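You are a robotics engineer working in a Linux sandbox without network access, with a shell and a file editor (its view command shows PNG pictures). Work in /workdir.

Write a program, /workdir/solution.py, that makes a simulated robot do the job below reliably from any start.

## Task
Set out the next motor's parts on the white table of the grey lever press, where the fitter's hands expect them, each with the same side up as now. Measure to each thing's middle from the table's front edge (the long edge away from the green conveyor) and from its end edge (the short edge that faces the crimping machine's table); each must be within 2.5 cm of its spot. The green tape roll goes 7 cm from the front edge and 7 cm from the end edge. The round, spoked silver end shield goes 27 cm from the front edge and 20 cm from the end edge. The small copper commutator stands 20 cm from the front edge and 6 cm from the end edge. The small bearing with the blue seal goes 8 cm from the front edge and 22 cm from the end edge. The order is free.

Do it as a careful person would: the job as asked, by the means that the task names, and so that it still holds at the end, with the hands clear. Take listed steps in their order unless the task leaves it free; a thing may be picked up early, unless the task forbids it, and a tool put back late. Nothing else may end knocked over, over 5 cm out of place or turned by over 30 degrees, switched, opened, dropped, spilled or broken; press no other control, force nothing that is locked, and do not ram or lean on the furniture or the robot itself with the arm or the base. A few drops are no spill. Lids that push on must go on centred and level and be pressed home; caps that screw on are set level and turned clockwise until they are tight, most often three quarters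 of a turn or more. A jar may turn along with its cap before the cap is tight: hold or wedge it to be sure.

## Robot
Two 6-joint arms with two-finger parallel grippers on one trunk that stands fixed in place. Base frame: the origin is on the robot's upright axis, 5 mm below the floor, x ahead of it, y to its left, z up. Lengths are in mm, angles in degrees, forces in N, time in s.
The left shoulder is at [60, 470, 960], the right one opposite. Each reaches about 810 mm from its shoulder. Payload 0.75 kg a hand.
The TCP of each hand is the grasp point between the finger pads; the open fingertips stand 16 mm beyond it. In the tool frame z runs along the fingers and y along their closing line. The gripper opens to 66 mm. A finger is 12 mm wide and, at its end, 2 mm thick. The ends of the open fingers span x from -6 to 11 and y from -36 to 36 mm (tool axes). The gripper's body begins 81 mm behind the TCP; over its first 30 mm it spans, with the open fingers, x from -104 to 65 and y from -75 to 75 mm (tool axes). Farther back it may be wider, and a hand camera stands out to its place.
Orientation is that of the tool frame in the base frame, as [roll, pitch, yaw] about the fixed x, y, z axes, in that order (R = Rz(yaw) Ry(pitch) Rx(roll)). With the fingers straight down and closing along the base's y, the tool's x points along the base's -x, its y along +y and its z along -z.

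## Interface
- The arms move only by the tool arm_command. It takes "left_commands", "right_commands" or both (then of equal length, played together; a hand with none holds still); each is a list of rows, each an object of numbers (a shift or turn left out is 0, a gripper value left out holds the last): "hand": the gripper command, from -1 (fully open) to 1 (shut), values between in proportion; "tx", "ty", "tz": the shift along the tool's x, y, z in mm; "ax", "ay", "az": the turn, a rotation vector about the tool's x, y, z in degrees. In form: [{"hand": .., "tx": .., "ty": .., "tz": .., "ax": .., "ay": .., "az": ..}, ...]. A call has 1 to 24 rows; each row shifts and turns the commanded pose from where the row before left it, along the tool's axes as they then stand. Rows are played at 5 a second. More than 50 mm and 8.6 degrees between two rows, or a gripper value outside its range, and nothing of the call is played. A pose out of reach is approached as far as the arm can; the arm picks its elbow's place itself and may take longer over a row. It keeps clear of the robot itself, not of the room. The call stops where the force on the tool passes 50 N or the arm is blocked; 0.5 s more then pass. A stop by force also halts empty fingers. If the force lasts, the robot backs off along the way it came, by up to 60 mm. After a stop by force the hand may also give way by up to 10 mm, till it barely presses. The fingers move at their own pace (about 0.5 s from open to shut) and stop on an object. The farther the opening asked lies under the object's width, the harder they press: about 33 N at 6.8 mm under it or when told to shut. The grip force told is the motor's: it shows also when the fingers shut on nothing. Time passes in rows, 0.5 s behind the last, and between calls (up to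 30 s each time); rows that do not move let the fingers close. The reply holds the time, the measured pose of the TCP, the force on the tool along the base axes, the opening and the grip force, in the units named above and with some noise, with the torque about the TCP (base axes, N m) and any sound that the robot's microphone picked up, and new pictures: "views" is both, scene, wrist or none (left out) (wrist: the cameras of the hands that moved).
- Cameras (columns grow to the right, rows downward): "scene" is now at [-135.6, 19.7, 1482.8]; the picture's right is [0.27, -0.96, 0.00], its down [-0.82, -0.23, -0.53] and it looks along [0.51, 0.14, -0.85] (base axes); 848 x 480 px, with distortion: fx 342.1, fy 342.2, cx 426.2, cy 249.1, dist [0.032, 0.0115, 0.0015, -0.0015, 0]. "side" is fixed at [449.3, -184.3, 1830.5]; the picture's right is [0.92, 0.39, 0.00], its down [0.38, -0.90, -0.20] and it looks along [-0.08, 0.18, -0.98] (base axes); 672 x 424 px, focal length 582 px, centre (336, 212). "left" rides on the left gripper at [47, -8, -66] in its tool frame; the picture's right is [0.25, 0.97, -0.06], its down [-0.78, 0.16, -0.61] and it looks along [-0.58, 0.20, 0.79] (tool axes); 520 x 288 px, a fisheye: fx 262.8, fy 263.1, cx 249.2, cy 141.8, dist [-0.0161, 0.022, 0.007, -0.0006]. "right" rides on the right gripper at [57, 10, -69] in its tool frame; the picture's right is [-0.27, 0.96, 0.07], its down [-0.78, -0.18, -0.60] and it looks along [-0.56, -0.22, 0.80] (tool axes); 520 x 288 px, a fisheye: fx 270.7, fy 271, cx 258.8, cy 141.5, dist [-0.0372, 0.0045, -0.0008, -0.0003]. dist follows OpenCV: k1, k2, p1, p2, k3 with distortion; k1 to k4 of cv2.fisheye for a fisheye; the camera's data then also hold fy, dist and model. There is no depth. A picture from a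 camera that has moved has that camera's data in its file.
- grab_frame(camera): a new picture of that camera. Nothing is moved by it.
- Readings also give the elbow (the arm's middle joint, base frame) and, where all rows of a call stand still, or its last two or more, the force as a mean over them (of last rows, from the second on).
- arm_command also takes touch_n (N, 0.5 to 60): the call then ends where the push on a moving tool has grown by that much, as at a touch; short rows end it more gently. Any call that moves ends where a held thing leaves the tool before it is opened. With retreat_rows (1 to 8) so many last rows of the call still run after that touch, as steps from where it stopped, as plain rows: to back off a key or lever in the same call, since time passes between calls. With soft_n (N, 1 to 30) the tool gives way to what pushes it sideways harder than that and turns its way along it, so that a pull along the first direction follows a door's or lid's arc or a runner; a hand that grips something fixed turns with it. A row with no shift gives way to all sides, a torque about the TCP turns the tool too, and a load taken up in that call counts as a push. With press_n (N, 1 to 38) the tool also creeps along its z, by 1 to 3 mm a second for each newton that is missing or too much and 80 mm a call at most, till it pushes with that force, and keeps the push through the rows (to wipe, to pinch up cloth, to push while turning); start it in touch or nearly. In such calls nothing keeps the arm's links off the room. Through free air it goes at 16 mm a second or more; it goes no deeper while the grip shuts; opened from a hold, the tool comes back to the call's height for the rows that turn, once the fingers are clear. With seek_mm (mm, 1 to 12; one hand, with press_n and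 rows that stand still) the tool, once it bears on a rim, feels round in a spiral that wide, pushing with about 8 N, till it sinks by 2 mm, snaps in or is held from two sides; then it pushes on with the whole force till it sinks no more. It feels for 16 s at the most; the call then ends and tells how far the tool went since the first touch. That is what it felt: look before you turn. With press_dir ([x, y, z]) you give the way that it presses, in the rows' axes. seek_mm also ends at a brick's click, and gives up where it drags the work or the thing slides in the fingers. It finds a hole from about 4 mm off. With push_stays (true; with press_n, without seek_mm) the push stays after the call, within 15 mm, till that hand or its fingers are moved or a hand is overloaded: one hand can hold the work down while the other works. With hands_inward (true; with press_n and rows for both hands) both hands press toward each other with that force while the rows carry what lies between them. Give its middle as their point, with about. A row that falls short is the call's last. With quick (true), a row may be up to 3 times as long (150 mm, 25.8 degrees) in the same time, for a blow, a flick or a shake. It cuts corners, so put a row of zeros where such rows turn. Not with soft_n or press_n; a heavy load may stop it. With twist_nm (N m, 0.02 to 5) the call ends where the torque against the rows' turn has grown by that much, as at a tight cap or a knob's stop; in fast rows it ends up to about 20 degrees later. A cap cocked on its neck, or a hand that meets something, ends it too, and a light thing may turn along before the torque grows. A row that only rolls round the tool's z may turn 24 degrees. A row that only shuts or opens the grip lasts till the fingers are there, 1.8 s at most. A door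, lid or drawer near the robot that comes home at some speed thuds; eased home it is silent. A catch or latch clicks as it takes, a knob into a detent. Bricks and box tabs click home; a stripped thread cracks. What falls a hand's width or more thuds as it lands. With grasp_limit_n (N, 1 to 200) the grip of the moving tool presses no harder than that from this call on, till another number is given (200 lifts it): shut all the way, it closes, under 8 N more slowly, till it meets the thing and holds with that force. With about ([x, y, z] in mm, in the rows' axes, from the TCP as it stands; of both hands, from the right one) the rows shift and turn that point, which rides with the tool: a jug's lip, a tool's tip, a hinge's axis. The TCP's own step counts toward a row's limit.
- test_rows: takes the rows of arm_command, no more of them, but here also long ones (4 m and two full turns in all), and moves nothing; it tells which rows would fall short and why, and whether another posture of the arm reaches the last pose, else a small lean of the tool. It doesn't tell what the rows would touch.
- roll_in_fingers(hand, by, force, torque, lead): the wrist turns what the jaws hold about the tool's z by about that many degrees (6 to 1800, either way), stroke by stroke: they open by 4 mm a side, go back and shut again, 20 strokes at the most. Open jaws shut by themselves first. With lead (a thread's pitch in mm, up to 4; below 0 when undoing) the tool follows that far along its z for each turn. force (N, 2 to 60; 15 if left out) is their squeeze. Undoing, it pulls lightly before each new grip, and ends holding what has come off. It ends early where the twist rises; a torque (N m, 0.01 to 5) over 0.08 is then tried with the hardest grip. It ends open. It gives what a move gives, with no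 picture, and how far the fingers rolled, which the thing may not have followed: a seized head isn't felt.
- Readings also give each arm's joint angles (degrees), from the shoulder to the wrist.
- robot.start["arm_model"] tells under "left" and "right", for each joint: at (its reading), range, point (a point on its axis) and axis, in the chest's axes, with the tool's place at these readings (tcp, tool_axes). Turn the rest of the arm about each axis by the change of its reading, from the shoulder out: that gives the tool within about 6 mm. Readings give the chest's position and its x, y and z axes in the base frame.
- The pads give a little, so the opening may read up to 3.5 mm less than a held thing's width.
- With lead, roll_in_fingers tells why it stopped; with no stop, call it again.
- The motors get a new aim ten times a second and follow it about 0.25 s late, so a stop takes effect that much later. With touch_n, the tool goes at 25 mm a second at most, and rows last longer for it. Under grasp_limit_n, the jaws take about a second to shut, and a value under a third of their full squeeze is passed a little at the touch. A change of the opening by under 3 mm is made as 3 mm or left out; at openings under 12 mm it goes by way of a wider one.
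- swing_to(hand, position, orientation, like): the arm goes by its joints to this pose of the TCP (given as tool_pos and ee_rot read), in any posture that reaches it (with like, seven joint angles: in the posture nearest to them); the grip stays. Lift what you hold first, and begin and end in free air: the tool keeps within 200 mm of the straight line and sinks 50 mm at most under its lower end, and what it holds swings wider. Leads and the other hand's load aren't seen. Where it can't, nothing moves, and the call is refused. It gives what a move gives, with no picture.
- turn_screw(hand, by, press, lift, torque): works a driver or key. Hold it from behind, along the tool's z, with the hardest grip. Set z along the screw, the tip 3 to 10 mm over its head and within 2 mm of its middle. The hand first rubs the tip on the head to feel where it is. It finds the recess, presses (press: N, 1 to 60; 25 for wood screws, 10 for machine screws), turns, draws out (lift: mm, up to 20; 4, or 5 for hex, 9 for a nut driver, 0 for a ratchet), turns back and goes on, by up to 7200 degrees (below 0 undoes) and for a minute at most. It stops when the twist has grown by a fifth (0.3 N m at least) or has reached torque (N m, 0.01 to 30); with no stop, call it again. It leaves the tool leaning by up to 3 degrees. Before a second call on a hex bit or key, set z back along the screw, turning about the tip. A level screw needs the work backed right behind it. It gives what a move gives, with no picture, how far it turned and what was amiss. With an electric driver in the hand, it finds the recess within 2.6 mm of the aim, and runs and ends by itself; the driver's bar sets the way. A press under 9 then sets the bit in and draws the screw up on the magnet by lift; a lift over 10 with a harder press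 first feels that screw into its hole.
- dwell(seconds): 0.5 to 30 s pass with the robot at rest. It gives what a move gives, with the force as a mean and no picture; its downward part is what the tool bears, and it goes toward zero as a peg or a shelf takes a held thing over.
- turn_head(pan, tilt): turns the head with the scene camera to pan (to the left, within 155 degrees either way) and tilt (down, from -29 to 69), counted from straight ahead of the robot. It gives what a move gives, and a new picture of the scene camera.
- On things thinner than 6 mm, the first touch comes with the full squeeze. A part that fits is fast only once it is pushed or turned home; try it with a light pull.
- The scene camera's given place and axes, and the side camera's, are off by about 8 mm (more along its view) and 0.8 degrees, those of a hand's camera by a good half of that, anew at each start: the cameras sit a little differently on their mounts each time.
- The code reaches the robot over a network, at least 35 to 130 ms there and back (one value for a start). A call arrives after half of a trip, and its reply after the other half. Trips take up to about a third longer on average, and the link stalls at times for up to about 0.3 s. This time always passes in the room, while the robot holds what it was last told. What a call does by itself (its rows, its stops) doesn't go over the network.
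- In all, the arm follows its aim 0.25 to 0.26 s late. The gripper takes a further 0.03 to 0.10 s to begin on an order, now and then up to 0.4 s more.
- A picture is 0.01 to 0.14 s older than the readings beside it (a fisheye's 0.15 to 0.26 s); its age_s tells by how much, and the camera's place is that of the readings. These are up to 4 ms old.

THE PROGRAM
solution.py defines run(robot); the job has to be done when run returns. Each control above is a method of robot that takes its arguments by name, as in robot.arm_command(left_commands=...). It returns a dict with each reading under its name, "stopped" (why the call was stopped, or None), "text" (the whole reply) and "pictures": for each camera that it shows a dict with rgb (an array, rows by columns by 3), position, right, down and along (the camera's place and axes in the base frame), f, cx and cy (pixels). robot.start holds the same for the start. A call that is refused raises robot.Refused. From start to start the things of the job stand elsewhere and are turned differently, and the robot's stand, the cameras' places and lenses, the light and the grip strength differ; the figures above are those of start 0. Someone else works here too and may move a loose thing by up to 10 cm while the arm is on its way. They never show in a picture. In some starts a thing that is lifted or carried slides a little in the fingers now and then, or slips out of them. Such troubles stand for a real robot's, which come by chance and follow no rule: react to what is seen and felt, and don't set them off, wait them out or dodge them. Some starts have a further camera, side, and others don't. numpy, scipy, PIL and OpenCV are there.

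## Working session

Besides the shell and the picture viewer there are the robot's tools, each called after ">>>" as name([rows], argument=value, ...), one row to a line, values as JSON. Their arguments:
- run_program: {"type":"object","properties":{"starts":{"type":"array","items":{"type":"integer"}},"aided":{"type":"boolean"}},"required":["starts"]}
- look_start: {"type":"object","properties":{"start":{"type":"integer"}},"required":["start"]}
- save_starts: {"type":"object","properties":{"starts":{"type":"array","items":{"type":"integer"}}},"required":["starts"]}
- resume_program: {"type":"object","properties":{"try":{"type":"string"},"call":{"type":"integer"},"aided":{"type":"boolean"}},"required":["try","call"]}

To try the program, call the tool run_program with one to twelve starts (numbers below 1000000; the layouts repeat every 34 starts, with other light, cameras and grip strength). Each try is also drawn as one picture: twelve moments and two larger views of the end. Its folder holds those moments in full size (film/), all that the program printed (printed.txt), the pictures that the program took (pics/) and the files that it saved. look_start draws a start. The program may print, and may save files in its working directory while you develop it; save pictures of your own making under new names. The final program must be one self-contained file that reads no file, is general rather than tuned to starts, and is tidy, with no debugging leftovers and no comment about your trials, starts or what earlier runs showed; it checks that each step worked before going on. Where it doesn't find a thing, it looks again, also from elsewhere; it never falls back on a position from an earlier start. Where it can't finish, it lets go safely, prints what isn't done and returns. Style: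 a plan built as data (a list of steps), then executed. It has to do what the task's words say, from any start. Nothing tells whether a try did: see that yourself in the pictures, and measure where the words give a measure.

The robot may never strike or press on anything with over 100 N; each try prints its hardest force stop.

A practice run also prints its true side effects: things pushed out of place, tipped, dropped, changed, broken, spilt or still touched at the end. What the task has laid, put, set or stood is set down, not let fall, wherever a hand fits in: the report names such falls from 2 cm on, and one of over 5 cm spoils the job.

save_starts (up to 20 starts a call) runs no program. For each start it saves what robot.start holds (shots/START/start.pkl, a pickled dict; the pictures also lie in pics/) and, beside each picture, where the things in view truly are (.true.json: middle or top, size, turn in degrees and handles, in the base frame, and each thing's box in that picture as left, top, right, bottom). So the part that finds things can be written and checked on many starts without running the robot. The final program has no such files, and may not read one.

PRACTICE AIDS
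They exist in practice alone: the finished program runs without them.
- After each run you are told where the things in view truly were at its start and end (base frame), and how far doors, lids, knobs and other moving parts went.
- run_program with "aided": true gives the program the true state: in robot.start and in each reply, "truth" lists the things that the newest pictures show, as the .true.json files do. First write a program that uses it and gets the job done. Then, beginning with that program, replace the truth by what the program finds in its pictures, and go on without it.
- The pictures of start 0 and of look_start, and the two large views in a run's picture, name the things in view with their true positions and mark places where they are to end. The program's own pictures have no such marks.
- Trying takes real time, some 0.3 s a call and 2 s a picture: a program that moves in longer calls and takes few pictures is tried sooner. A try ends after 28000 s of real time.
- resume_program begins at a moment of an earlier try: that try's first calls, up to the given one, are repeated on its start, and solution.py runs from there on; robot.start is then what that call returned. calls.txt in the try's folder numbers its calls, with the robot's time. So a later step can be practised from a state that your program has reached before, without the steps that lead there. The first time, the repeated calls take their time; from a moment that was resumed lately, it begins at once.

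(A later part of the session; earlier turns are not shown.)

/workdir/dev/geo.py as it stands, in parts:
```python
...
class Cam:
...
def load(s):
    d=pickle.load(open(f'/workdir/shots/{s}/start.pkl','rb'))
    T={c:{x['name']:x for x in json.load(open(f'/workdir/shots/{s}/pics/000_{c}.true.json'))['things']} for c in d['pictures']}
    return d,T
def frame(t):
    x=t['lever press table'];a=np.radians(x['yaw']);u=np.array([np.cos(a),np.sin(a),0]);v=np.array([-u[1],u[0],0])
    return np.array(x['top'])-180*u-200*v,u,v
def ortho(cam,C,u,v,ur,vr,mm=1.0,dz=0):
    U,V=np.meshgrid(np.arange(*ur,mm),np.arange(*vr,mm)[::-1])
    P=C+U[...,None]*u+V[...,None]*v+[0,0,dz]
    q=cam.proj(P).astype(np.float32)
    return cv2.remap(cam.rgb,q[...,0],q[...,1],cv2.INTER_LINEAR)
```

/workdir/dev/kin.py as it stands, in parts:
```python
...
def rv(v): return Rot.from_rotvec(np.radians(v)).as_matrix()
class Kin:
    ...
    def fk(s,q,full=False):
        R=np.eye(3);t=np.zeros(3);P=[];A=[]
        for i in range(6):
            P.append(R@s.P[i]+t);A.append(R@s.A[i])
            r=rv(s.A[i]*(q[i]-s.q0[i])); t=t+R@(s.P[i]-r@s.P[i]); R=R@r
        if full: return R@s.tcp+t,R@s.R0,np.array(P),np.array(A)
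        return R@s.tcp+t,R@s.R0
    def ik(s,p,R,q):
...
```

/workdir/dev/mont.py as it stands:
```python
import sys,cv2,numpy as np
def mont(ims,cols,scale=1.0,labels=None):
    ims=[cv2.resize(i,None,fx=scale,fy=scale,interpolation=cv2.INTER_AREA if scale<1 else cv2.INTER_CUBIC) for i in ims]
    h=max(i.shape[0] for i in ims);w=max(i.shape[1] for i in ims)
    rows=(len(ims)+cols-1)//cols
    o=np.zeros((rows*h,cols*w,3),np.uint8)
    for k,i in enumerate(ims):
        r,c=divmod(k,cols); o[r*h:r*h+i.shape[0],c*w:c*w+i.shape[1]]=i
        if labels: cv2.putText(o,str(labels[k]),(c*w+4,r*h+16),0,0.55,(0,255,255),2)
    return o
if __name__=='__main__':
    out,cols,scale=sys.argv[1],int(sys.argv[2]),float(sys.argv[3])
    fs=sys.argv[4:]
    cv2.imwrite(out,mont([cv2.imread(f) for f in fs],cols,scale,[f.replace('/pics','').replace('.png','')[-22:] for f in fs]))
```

View /workdir/dev/m1.png

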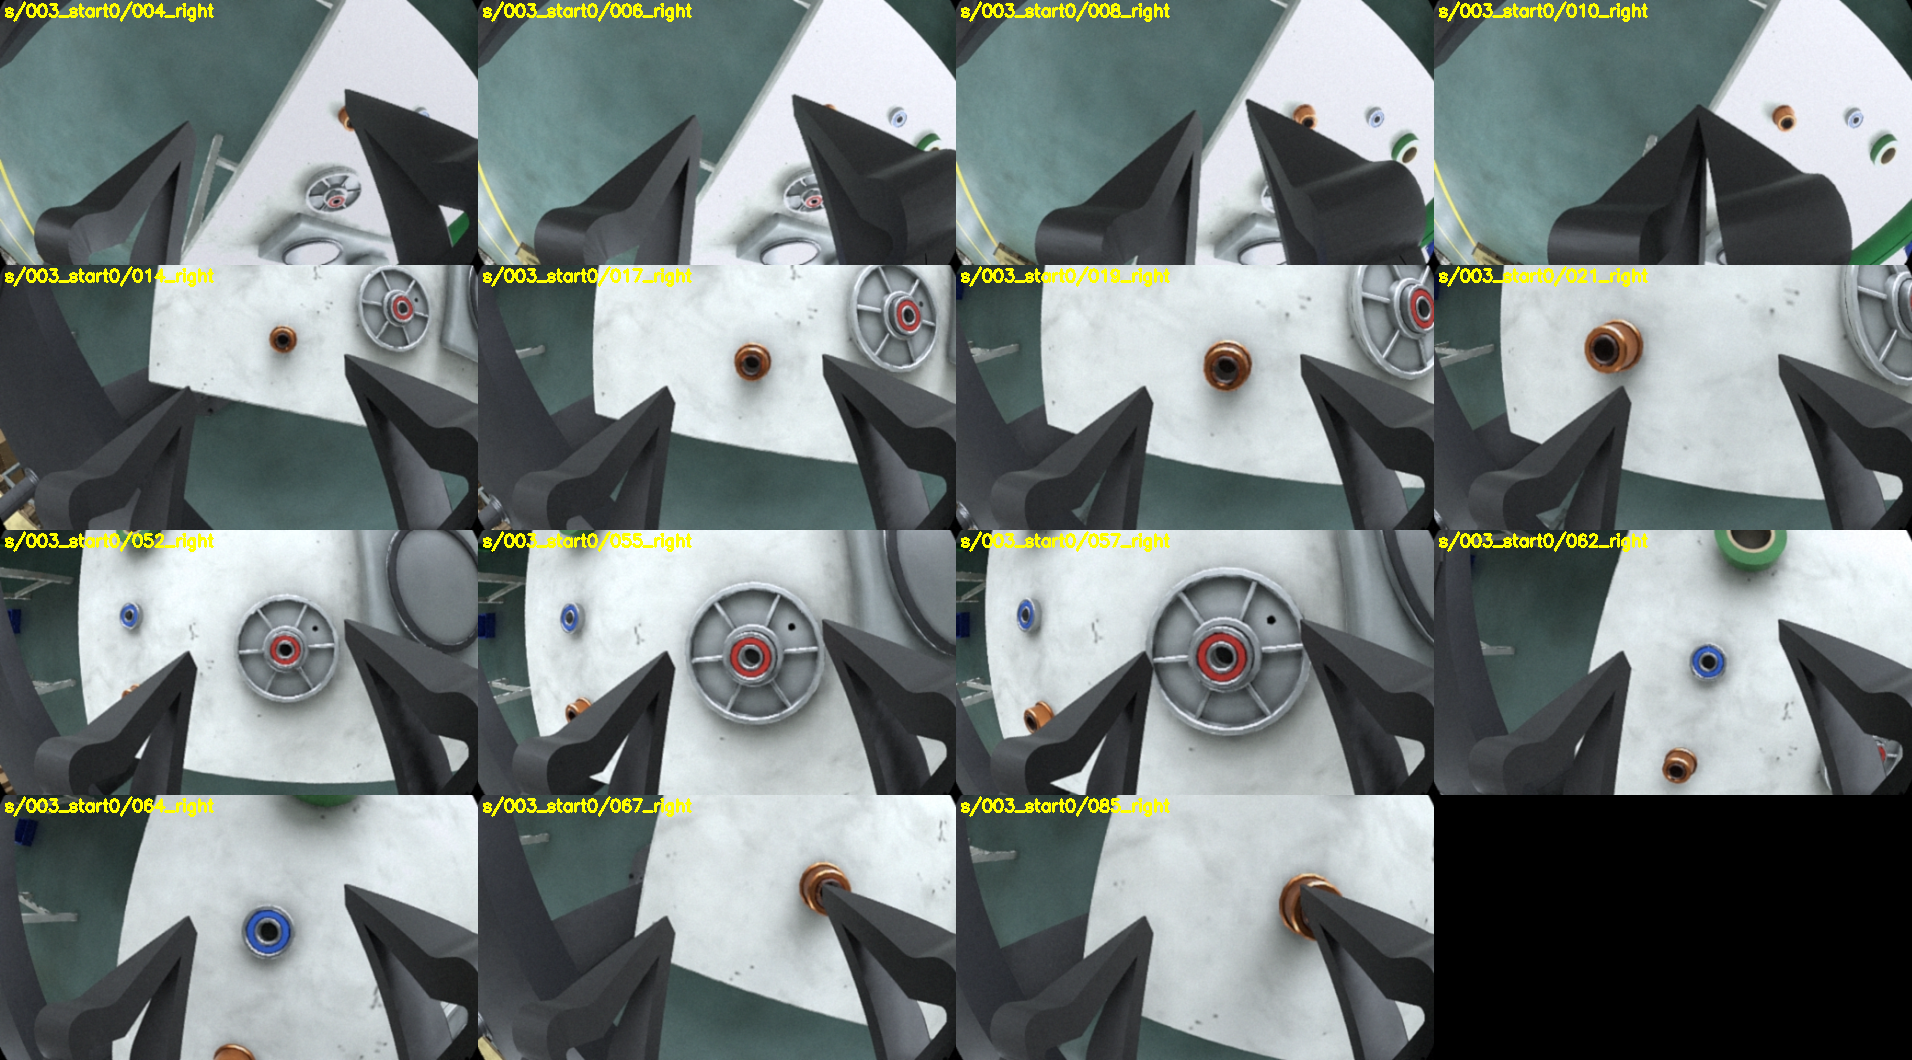

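View /workdir/dev/m2.png

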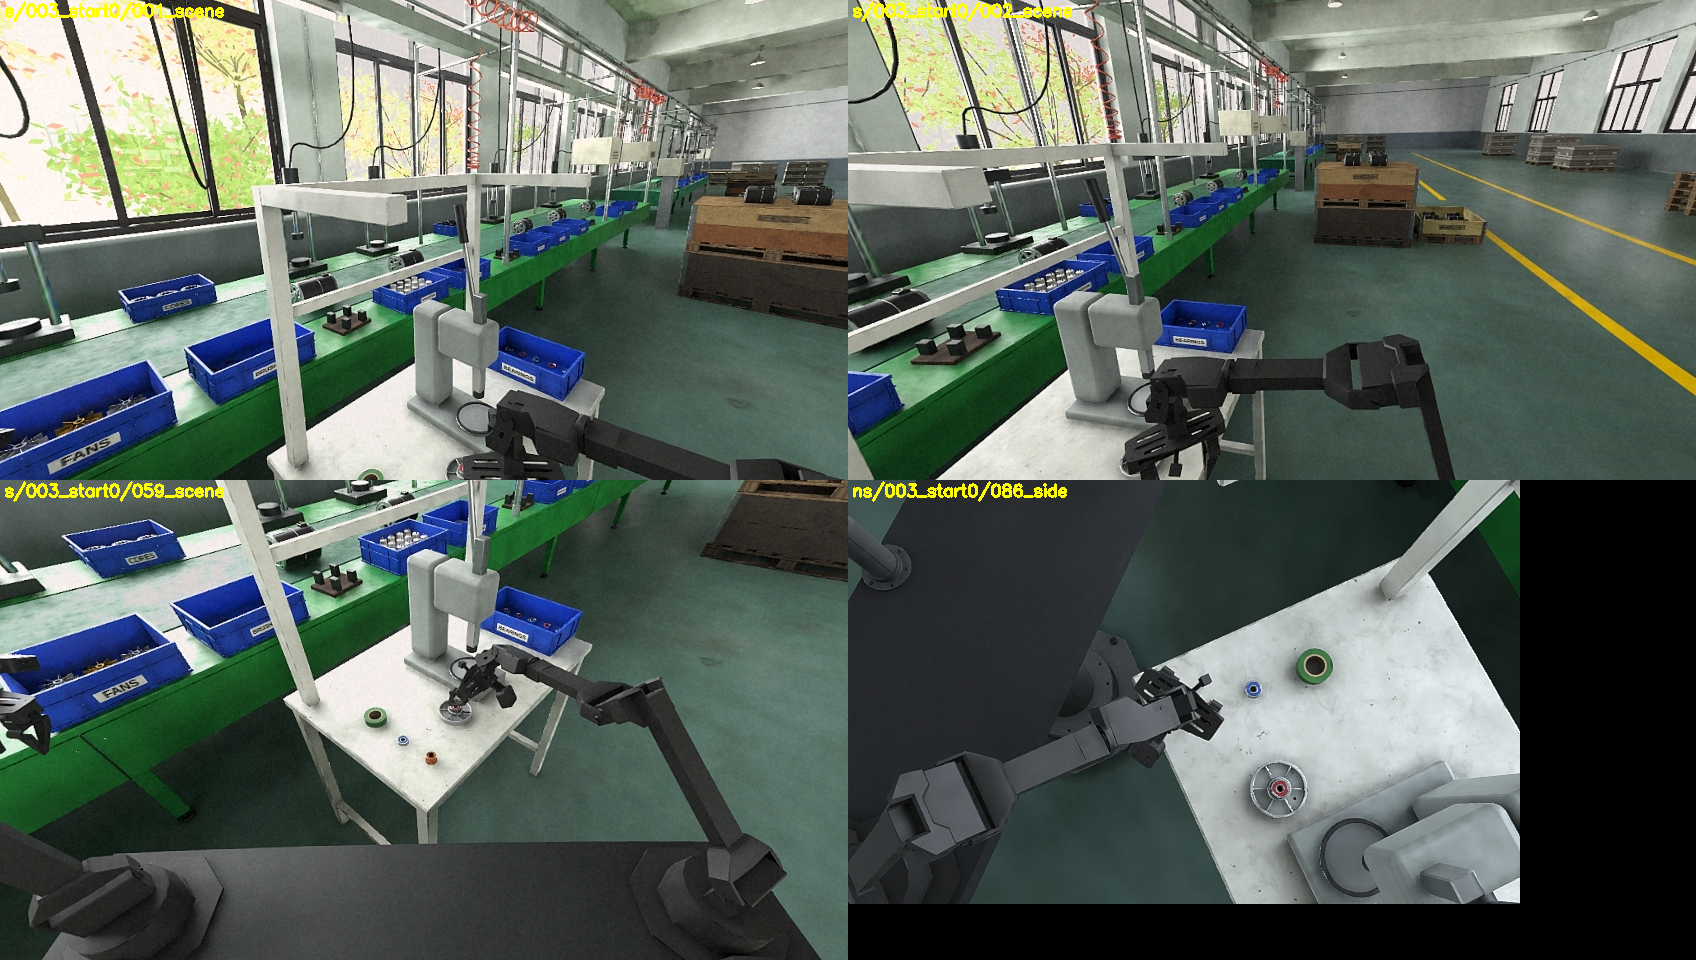

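```bash
cd /workdir && cat > dev/a4.py <<'E'
import sys; sys.path.insert(0,'dev')
from kin import *
np.set_printoptions(suppress=True,linewidth=200,precision=2)
L=pickle.load(open(sys.argv[1]+'/log.pkl','rb'))
st=L[0][3];h='right';k=Kin(st,h)
p=np.array(st[h+'_tool_pos'])+[2,2,6.5];R=np.diag([-1.,1,-1])
D=[];qp=k.q0
for tag,hh,rows,r in L:
    if rows is None or hh!=h: continue
    if r['stopped']:break
    for w in rows:
        p=p+R@[w.get(a,0) for a in('tx','ty','tz')];R=R@rv([w.get(a,0) for a in('ax','ay','az')])
    q=np.array(r[h+'_joint angles'])[[0,1,3,4,5,6]];qc=k.ik(p,R,q)
    p1,R1,P,A=k.fk(q,True);J=np.vstack([np.cross(A,p1-P).T/1000,A.T])
    tau=-J.T@np.r_[r[h+'_wrist_force'],r[h+'_ft_torque']]
    D.append(np.r_[qc-q,tau,q-qp]);
    print(f'{tag:11}',(qc-q).round(1),tau,''.join('+' if x>.05 else '-' if x<-.05 else '.' for x in q-qp),abs(p1-r[h+'_tool_pos']).max().round(1));qp=q
D=np.array(D)
for j in range(6):
    c=np.polyfit(D[:,j],D[:,6+j],1);print(j,c,np.std(np.polyval(c,D[:,j])-D[:,6+j]))
E
python3 dev/a4.py runs/003_start0
```

```text
grip        [-0.1 -0.2 -1.   0.   0.2  0.1] [-0.1   0.13  0.11  0.06 -0.15 -0.01] ....+. 0.5
grip        [-0.1 -0.2 -1.  -0.1  0.3  0.1] [-0.1   1.    2.51  0.03  1.14 -0.01] ...+-. 0.6
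grip        [-0.1 -0.2 -1.  -0.1  0.4  0.1] [ 0.42  0.87  2.45  0.22  1.17 -0.06] ....-. 0.4
grip        [-0.1 -0.2 -1.  -0.1  0.1  0.1] [-0.14 -1.31 -3.13  0.02 -1.43 -0.02] ....+. 0.3
grip        [-0.1 -0.2 -1.  -0.1  0.3 -0. ] [-0.02  0.74  2.36  0.07  1.17 -0.02] ....-+ 0.3
joint       [-0.1  0.7 -2.2 -0.1  0.3  0.7] [-0.72 -2.6  -6.85  0.35 -5.22  0.06] -+-+-+ 0.3
c120        [-0.2  0.7 -0.7  0.2 -0.   0.2] [-0.22  3.64  3.19 -0.21  0.98  0.05] ++++-- 0.6
c80         [-0.1  0.7 -1.  -0.   0.3  0.1] [ 0.33  3.56  3.25 -0.08  1.06  0.04] -+++-- 0.4
c55         [-0.1  0.9 -1.2  0.   0.  -0.2] [ 0.13  2.48  1.6  -0.1   0.32 -0.01] ++++-- 0.4
again       [-0.1  1.  -1.7  0.   0.3 -0. ] [-0.34  1.82  0.59 -0.32 -0.4  -0.1 ] .+..-- 0.5
again       [ 0.   0.6 -2.1 -0.3  0.4  0.7] [-1.33 -1.34 -5.53  0.12 -3.56  0.05] -+-+.- 0.8
again       [ 0.1  0.2 -1.6 -0.4  0.2  0.7] [-0.14 -2.68 -6.12  0.34 -3.47 -0.01] ..--++ 0.3
[3, 0, 0]   [-0.   0.5 -1.8 -0.4  0.3  0.5] [-0.72 -1.55 -6.    0.19 -3.79 -0.03] -+-.+. 0.3
[3, 0, 0]   [-0.2  0.5 -1.8 -0.4  0.5  0.4] [-1.26 -1.84 -6.37  0.03 -4.03 -0.07] -+-.+. 0.6
[3, 0, 0]   [-0.2  0.4 -1.8 -0.3  0.4  0.2] [-0.85 -2.9  -6.91  0.19 -4.09 -0.07] -+-.+. 0.7
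[-3, 0, 0]  [ 0.  -0.1 -0.8 -0.4 -0.   0.4] [ 0.17  1.28  0.63 -0.11 -0.13 -0.04] ..-... 0.2
[-3, 0, 0]  [ 0.1 -0.5 -0.3 -0.4 -0.2  0.5] [ 0.46  2.62  4.01 -0.27  1.95 -0.03] +.+.-. 0.3
[-3, 0, 0]  [ 0.1 -1.  -0.4 -0.4 -0.1  0.6] [ 0.69  2.    4.46 -0.22  2.48 -0.  ] +.+.-+ 0.4
[0, 3, 0]   [ 0.2 -0.5 -1.3 -0.5  0.3  0.8] [-0.21 -1.09 -2.1   0.02 -1.04 -0.04] +.+--+ 0.2
[0, 3, 0]   [ 0.2 -0.1 -1.5 -0.4  0.4  0.7] [-0.5  -2.19 -5.77  0.2  -3.42 -0.01] +.--++ 0.1
[0, 3, 0]   [ 0.2  0.3 -1.6 -0.5  0.4  0.6] [-0.37 -1.93 -6.3   0.21 -3.94 -0.07] +.--++ 0.1
[0, -3, 0]  [-0.  -0.1 -0.8 -0.3  0.   0.4] [-0.45  0.79 -0.7  -0.1  -0.86 -0.02] .....- 0.1
[0, -3, 0]  [-0.2 -0.6 -0.6 -0.2  0.   0.3] [ 0.44  2.44  4.15 -0.08  2.14  0.05] -.+.-- 0.2
[0, -3, 0]  [-0.1 -1.  -0.6 -0.2 -0.1  0.3] [-0.29  1.72  4.96 -0.36  2.9   0.02] -.++-- 0.3
[0, 0, 3]   [-0.1 -1.2 -0.9 -0.3  0.3  0.4] [-0.1  -0.21  1.91 -0.1   1.68 -0.  ] ..+... 0.6
[0, 0, 3]   [-0.1 -1.5 -1.  -0.3  0.5  0.5] [-0.01 -1.03  1.14 -0.04  1.4   0.  ] ....+. 0.3
[0, 0, 3]   [-0.1 -1.7 -1.1 -0.4  0.5  0.6] [ 0.52 -2.03  1.2   0.08  1.8  -0.01] ....+. 0.6
[0, 0, 3]   [-0.1 -2.  -1.3 -0.4  0.2  0.6] [-0.   -4.04 -1.45  0.06  0.48 -0.04] ...-++ 0.5
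[0, 0, 3]   [-0.1 -2.2 -1.4 -0.3  0.3  0.5] [ 0.03 -4.99 -3.25  0.23 -0.53 -0.02] .-.-++ 0.4
[0, 0, -3]  [-0.1 -1.9 -1.3 -0.3 -0.1  0.4] [ 0.09 -3.96 -2.57  0.22 -0.77 -0.01] ...... 0.5
[0, 0, -3]  [-0.1 -1.6 -1.2 -0.2 -0.   0.3] [ 0.13 -1.99  0.19  0.1   0.63  0.02] ....-. 0.3
[0, 0, -3]  [-0.1 -1.4 -0.8 -0.1 -0.4  0.2] [-0.02 -3.75 -4.56  0.3  -2.35 -0.02] ..-... 0.4
[0, 0, -3]  [-0.1 -1.1 -0.7 -0.1 -0.2  0.1] [ 0.53 -1.33 -0.51  0.23 -0.09 -0.02] ....-. 0.4
line        [-0.1 -1.9 -1.6 -0.1  0.6  0. ] [-0.23 -4.26 -2.97  0.31 -0.56  0.08] ----++ 0.2
s130        [-0.1  0.2 -1.5  0.1  0.2  0.5] [-2.06 -3.14 -6.85  0.22 -5.74  0.1 ] -+-++- 0.4
s90         [ 0.1  0.3 -1.2 -0.4  0.5  0.6] [ 0.24  3.94  3.26 -0.25  1.27  0.01] -+++-- 0.3
s65         [ 0.2  0.1 -0.7 -0.1  0.3  0.1] [ 0.8   4.25  3.64 -0.14  1.51  0.03] +++--- 0.4
line        [ 0.1 -1.  -4.2 -0.3  1.8  0.5] [ 0.16 -5.15 -3.53  0.38 -0.96 -0.03] +---++ 0.2
b100        [ 0.1  0.5 -1.9 -0.   0.1  0.4] [-2.62 -3.55 -6.87  0.11 -6.03  0.06] ++-+-- 0.2
b55         [ 0.   0.4 -0.6  0.4 -0.1 -0.1] [ 0.26  3.6   2.86 -0.25  1.13  0.03] ++++-- 0.5
line        [ 0.  -2.3 -0.3 -0.1  0.5  0.4] [ 0.14  0.26  5.5  -0.44  4.25 -0.06] +-+-++ 0.6
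line        [ 0.1  0.2 -0.4  0.2 -0.1  0.1] [ 0.59  3.17  3.36 -0.02  1.25  0.04] .-++-- 0.3
down        [ 0.1  0.2 -0.5  0.1 -0.   0.2] [ 0.07  3.79  3.5  -0.16  1.1   0.05] .+++-- 0.3
down        [ 0.1  0.1 -0.4  0.1 -0.1  0.2] [ 0.44  3.19  2.68 -0.04  0.72  0.04] .+.+-- 0.4
down        [ 0.1  0.2 -0.5  0.1 -0.   0.3] [-0.68  3.82  3.44 -0.32  1.03  0.05] .+++-- 0.5
down        [-0.   0.4 -0.7  0.   0.1  0.2] [-0.1   3.24  3.07 -0.21  0.97  0.02] ++++-- 0.7
down        [-0.   0.2 -0.6  0.1  0.   0.1] [ 0.33  3.41  2.92 -0.07  0.83  0.05] .+..-. 0.4
down        [-0.   0.3 -0.8  0.   0.   0.3] [ 0.42  3.91  3.53 -0.1   1.13  0.05] .+++-- 0.8
down        [-0.   0.3 -0.7 -0.   0.1  0.3] [-0.29  3.1   1.44 -0.06 -0.12  0.08] .+.+-- 0.6
down        [-0.   0.6 -0.5 -0.  -0.   0.4] [-0.37  3.74  2.45 -0.12  0.4   0.09] ...+-- 0.6
down        [-0.   0.8 -0.4 -0.   0.1  0.5] [-0.05  5.64  4.47 -0.19  1.3   0.06] .+.+-- 0.3
down        [-0.   1.  -0.3 -0.   0.1  0.5] [0.63 6.65 4.85 0.01 1.33 0.12] .+.+-- 0.6
down        [-0.   1.1 -0.2 -0.   0.2  0.5] [ 0.46  7.73  5.88 -0.15  1.72  0.07] .+.+-- 0.8
down        [-0.   1.4 -0.1 -0.   0.2  0.5] [ 0.36  8.51  6.47 -0.14  1.91  0.12] ...+-- 0.4
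down        [-0.   1.7 -0.  -0.   0.3  0.4] [ 0.42  9.36  6.67 -0.1   1.88  0.16] ...+-- 0.6
down        [-0.   1.9 -0.   0.   0.3  0.6] [ 0.3  10.84  8.48 -0.27  2.72  0.12] .+++-- 0.4
up          [-0.   1.6 -0.1 -0.1  0.8  0.7] [-0.03  7.91  3.72 -0.03  0.66  0.1 ] ....-. 0.1
up          [-0.   1.3 -0.3 -0.2  1.1  1.1] [-0.24  7.7   5.28 -0.15  1.82  0.15] ....+- 0.2
up          [-0.   1.1 -0.3 -0.2  0.9  1.2] [-0.54  5.57  1.17  0.03 -0.46  0.17] ..--+. 0.7
up          [-0.   0.9 -0.4 -0.2  0.8  1.3] [0.13 4.87 1.88 0.22 0.28 0.22] .-.-++ 0.3
up          [-0.   0.6 -0.3 -0.2  0.7  1.2] [ 0.39  4.11  1.1   0.26 -0.04  0.18] ..--++ 0.2
up          [-0.   0.3 -0.4 -0.2  0.9  1.3] [-0.32  4.6   2.27 -0.01  0.59  0.15] ...-+. 0.1
up          [-0.   0.2 -0.6 -0.3  0.9  1.4] [0.19 3.4  1.59 0.1  0.44 0.11] .-..++ 0.5
up          [-0.  -0.1 -0.7 -0.3  0.8  1.3] [ 0.05  1.96  0.22  0.16 -0.09  0.1 ] ...-++ 0.5
line        [-0.  -1.8 -1.5 -0.1  0.5  0.2] [-0.13 -4.58 -4.03  0.24 -1.29 -0.01] ----++ 0.2
line        [-0.  -1.1 -0.6  0.6 -0.1 -0.3] [0.57 0.39 2.86 0.02 1.76 0.02] ..-+-- 0.5
0 [ 0.37 -0.06] 0.5899038294136442
1 [2.72 1.55] 2.614474208625172
2 [4.55 4.97] 2.5657646629062003
3 [-0.26 -0.03] 0.18333368102060485
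4 [-0.48  0.11] 2.1473046738698067
5 [ 0.1  -0.01] 0.05771179575472788
```

```bash
cd /workdir && python3 - <<'E'
import cv2,sys
sys.path.insert(0,'dev')
from mont import mont
P='runs/003_start0/pics/'
def c(f,x,y,r):
    a=cv2.imread(f);a=cv2.copyMakeBorder(a,100,100,100,100,0)
    return cv2.resize(a[y-r+100:y+r+100,x-r+100:x+r+100],(480,480),interpolation=cv2.INTER_CUBIC)
cv2.imwrite('dev/m1.png',mont([c(P+'057_right.png',294,133,100),c(P+'021_right.png',195,88,45),c(P+'019_right.png',295,108,40),c(P+'064_right.png',291,148,40),c(P+'057_right.png',90,203,25),c('shots/6/pics/000_right.png',333,217,45),c('shots/6/pics/000_left.png',249,118,35),c('shots/4/pics/000_right.png',454,42,35)],4))
E
```

```text
(no output)
```

View /workdir/dev/m1.png

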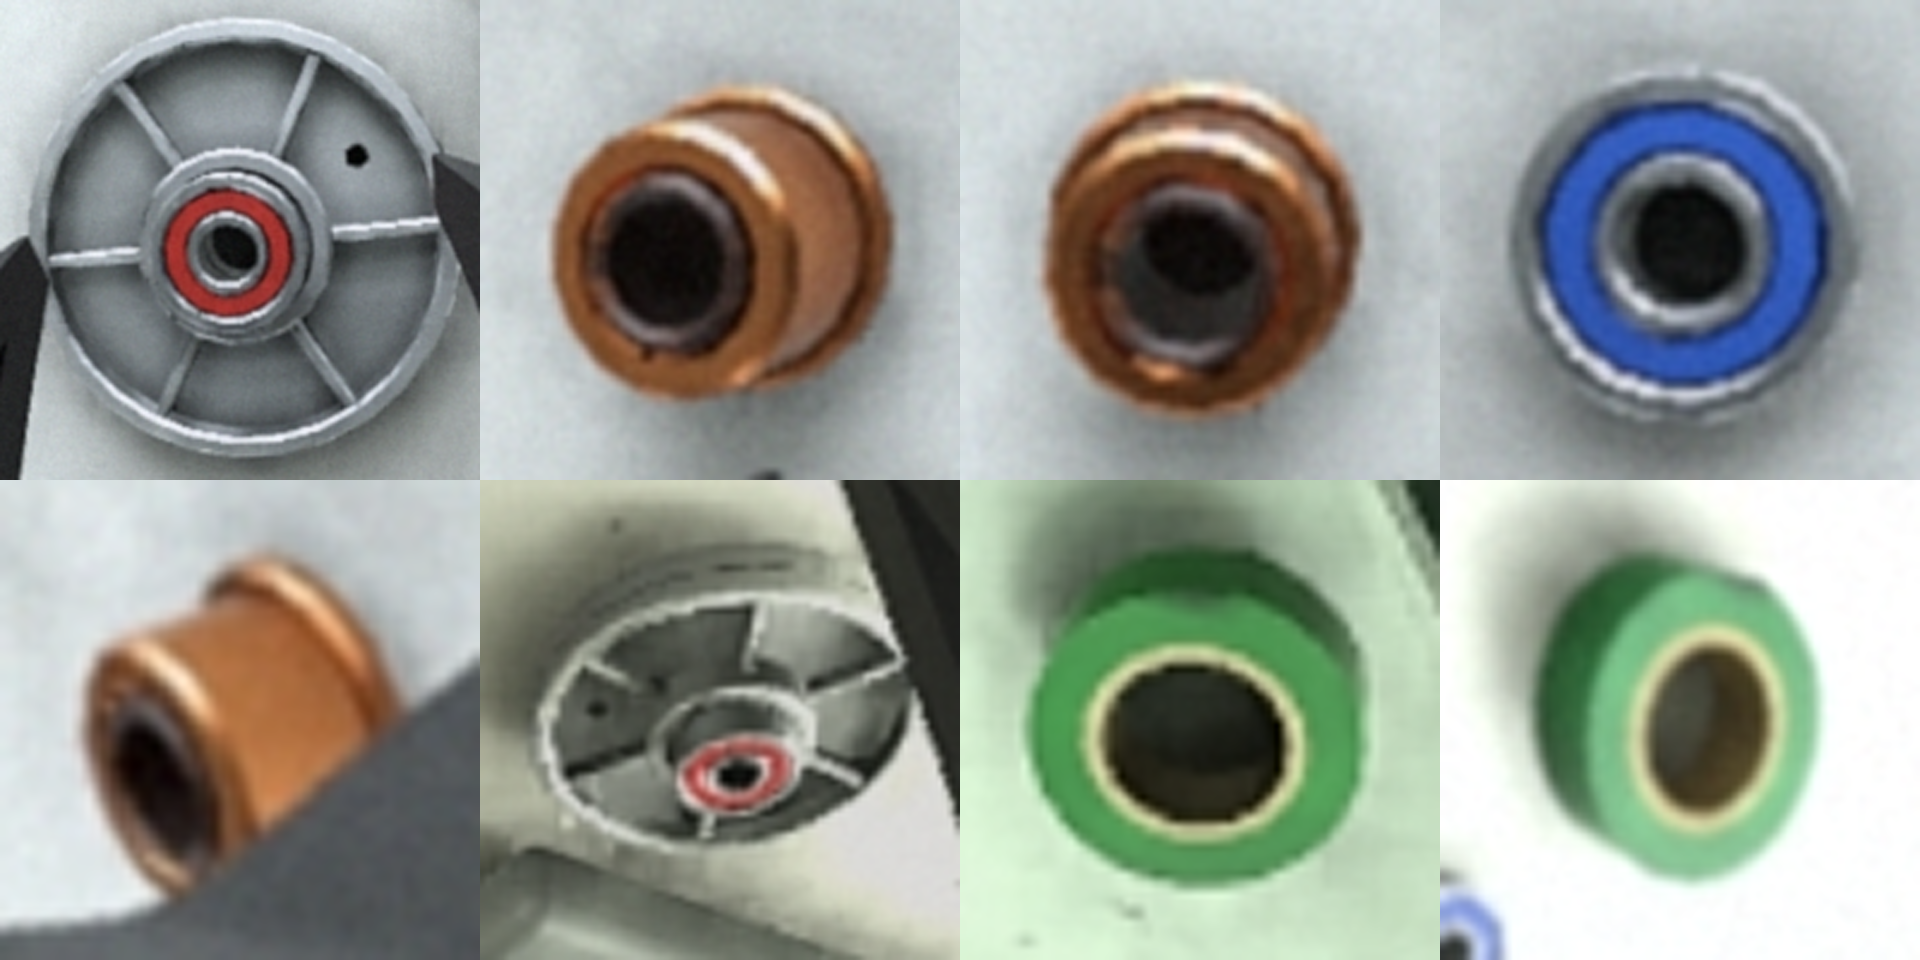

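>>> save_starts(starts=[34,35,36,37,38,39,40,41,42,43,44,45,46,47,48,49,50,51,52,53])

```text
shots/34: start.pkl, pics/000_scene.true.json, pics/000_right.true.json, pics/000_left.true.json, pics/000_side.true.json
shots/35: start.pkl, pics/000_scene.true.json, pics/000_right.true.json, pics/000_left.true.json, pics/000_side.true.json
shots/36: start.pkl, pics/000_scene.true.json, pics/000_right.true.json, pics/000_left.true.json, pics/000_side.true.json
shots/37: start.pkl, pics/000_scene.true.json, pics/000_right.true.json, pics/000_left.true.json, pics/000_side.true.json
shots/38: start.pkl, pics/000_scene.true.json, pics/000_right.true.json, pics/000_left.true.json, pics/000_side.true.json
shots/39: start.pkl, pics/000_scene.true.json, pics/000_right.true.json, pics/000_left.true.json, pics/000_side.true.json
shots/40: start.pkl, pics/000_scene.true.json, pics/000_right.true.json, pics/000_left.true.json, pics/000_side.true.json
shots/41: start.pkl, pics/000_scene.true.json, pics/000_right.true.json, pics/000_left.true.json, pics/000_side.true.json
shots/42: start.pkl, pics/000_scene.true.json, pics/000_right.true.json, pics/000_left.true.json, pics/000_side.true.json
shots/43: start.pkl, pics/000_scene.true.json, pics/000_right.true.json, pics/000_left.true.json, pics/000_side.true.json
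shots/44: start.pkl, pics/000_scene.true.json, pics/000_right.true.json, pics/000_left.true.json, pics/000_side.true.json
shots/45: start.pkl, pics/000_scene.true.json, pics/000_right.true.json, pics/000_left.true.json, pics/000_side.true.json
shots/46: start.pkl, pics/000_scene.true.json, pics/000_right.true.json, pics/000_left.true.json, pics/000_side.true.json
shots/47: start.pkl, pics/000_scene.true.json, pics/000_right.true.json, pics/000_left.true.json, pics/000_side.true.json
shots/48: start.pkl, pics/000_scene.true.json, pics/000_right.true.json, pics/000_left.true.json, pics/000_side.true.json
shots/49: start.pkl, pics/000_scene.true.json, pics/000_right.true.json, pics/000_left.true.json, pics/000_side.true.json
shots/50: start.pkl, pics/000_scene.true.json, pics/000_right.true.json, pics/000_left.true.json, pics/000_side.true.json
shots/51: start.pkl, pics/000_scene.true.json, pics/000_right.true.json, pics/000_left.true.json, pics/000_side.true.json
shots/52: start.pkl, pics/000_scene.true.json, pics/000_right.true.json, pics/000_left.true.json, pics/000_side.true.json
shots/53: start.pkl, pics/000_scene.true.json, pics/000_right.true.json, pics/000_left.true.json, pics/000_side.true.json
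```

>>> save_starts(starts=[68,69,70,71,72,73,74,75,76,77,78,79,80,81,82,83,84,85,86,87])

```text
shots/68: start.pkl, pics/000_scene.true.json, pics/000_right.true.json, pics/000_left.true.json, pics/000_side.true.json
shots/69: start.pkl, pics/000_scene.true.json, pics/000_right.true.json, pics/000_left.true.json, pics/000_side.true.json
shots/70: start.pkl, pics/000_scene.true.json, pics/000_right.true.json, pics/000_left.true.json, pics/000_side.true.json
shots/71: start.pkl, pics/000_scene.true.json, pics/000_right.true.json, pics/000_left.true.json, pics/000_side.true.json
shots/72: start.pkl, pics/000_scene.true.json, pics/000_right.true.json, pics/000_left.true.json, pics/000_side.true.json
shots/73: start.pkl, pics/000_scene.true.json, pics/000_right.true.json, pics/000_left.true.json, pics/000_side.true.json
shots/74: start.pkl, pics/000_scene.true.json, pics/000_right.true.json, pics/000_left.true.json, pics/000_side.true.json
shots/75: start.pkl, pics/000_scene.true.json, pics/000_right.true.json, pics/000_left.true.json, pics/000_side.true.json
shots/76: start.pkl, pics/000_scene.true.json, pics/000_right.true.json, pics/000_left.true.json, pics/000_side.true.json
shots/77: start.pkl, pics/000_scene.true.json, pics/000_right.true.json, pics/000_left.true.json, pics/000_side.true.json
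shots/78: start.pkl, pics/000_scene.true.json, pics/000_right.true.json, pics/000_left.true.json, pics/000_side.true.json
shots/79: start.pkl, pics/000_scene.true.json, pics/000_right.true.json, pics/000_left.true.json, pics/000_side.true.json
shots/80: start.pkl, pics/000_scene.true.json, pics/000_right.true.json, pics/000_left.true.json, pics/000_side.true.json
shots/81: start.pkl, pics/000_scene.true.json, pics/000_right.true.json, pics/000_left.true.json, pics/000_side.true.json
shots/82: start.pkl, pics/000_scene.true.json, pics/000_right.true.json, pics/000_left.true.json, pics/000_side.true.json
shots/83: start.pkl, pics/000_scene.true.json, pics/000_right.true.json, pics/000_left.true.json, pics/000_side.true.json
shots/84: start.pkl, pics/000_scene.true.json, pics/000_right.true.json, pics/000_left.true.json, pics/000_side.true.json
shots/85: start.pkl, pics/000_scene.true.json, pics/000_right.true.json, pics/000_left.true.json, pics/000_side.true.json
shots/86: start.pkl, pics/000_scene.true.json, pics/000_right.true.json, pics/000_left.true.json, pics/000_side.true.json
shots/87: start.pkl, pics/000_scene.true.json, pics/000_right.true.json, pics/000_left.true.json, pics/000_side.true.json
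```

```bash
cd /workdir && cat > dev/a5.py <<'E'
import sys; sys.path.insert(0,'dev')
from geo import *; from mont import mont
ims=[]
for s in list(range(34,54))+list(range(68,88)):
    d,T=load(s); t={}
    for c in T: t.update(T[c])
    C,u,v=frame(t)
    if s%34<4: print(s,list(d['pictures']),C.round(),t['lever press table']['yaw'],' '.join(f"{n[:6]}({(np.array(x['centre'])-C)@u:.0f},{(np.array(x['centre'])-C)@v:.0f}){x['size'][1:]}" for n,x in t.items() if 'tilt' in x))
    if 'side' not in d['pictures']: print(s,'no side')
    if any(x.get('tilt',0) for x in t.values()): print(s,'tilt')
    if s<54: ims.append(ortho(Cam(d['pictures']['scene']),C,u,v,(-70,400),(-70,400),1.25)[...,::-1].copy())
cv2.imwrite('dev/m1.png',mont(ims,5,1,list(range(34,54))))
E
python3 dev/a5.py
```

```text
34 ['scene', 'right', 'left', 'side'] [273.  -6. 785.] -42.0 insula(126,313)[64.0, 20.0] shield(294,154)[101.0, 20.0] copper(170,87)[30.0, 22.0] blue-s(116,193)[32.0, 10.0]
35 ['scene', 'right', 'left', 'side'] [285.  14. 775.] -48.0 insula(155,329)[59.0, 18.0] shield(230,176)[101.0, 20.0] copper(148,154)[26.0, 21.0] blue-s(114,235)[32.0, 10.0]
36 ['scene', 'right', 'left', 'side'] [273.  -6. 787.] -40.0 insula(43,350)[65.0, 20.0] shield(230,185)[101.0, 20.0] copper(157,91)[27.0, 21.0] blue-s(112,227)[32.0, 10.0]
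37 ['scene', 'right', 'left', 'side'] [237. -46. 779.] -51.0 insula(150,299)[67.0, 20.0] shield(320,83)[101.0, 20.0] copper(158,15)[30.0, 21.0] blue-s(102,137)[32.0, 10.0]
68 ['scene', 'right', 'left', 'side'] [273.  -6. 785.] -42.0 insula(126,313)[64.0, 20.0] shield(294,154)[101.0, 20.0] copper(170,87)[30.0, 22.0] blue-s(116,193)[32.0, 10.0]
69 ['scene', 'right', 'left', 'side'] [285.  14. 775.] -48.0 insula(155,329)[59.0, 18.0] shield(230,176)[101.0, 20.0] copper(148,154)[26.0, 21.0] blue-s(114,235)[32.0, 10.0]
70 ['scene', 'right', 'left', 'side'] [273.  -6. 787.] -40.0 insula(43,350)[65.0, 20.0] shield(230,185)[101.0, 20.0] copper(157,91)[27.0, 21.0] blue-s(112,227)[32.0, 10.0]
71 ['scene', 'right', 'left', 'side'] [237. -46. 779.] -51.0 insula(150,299)[67.0, 20.0] shield(320,83)[101.0, 20.0] copper(158,15)[30.0, 21.0] blue-s(102,137)[32.0, 10.0]
```

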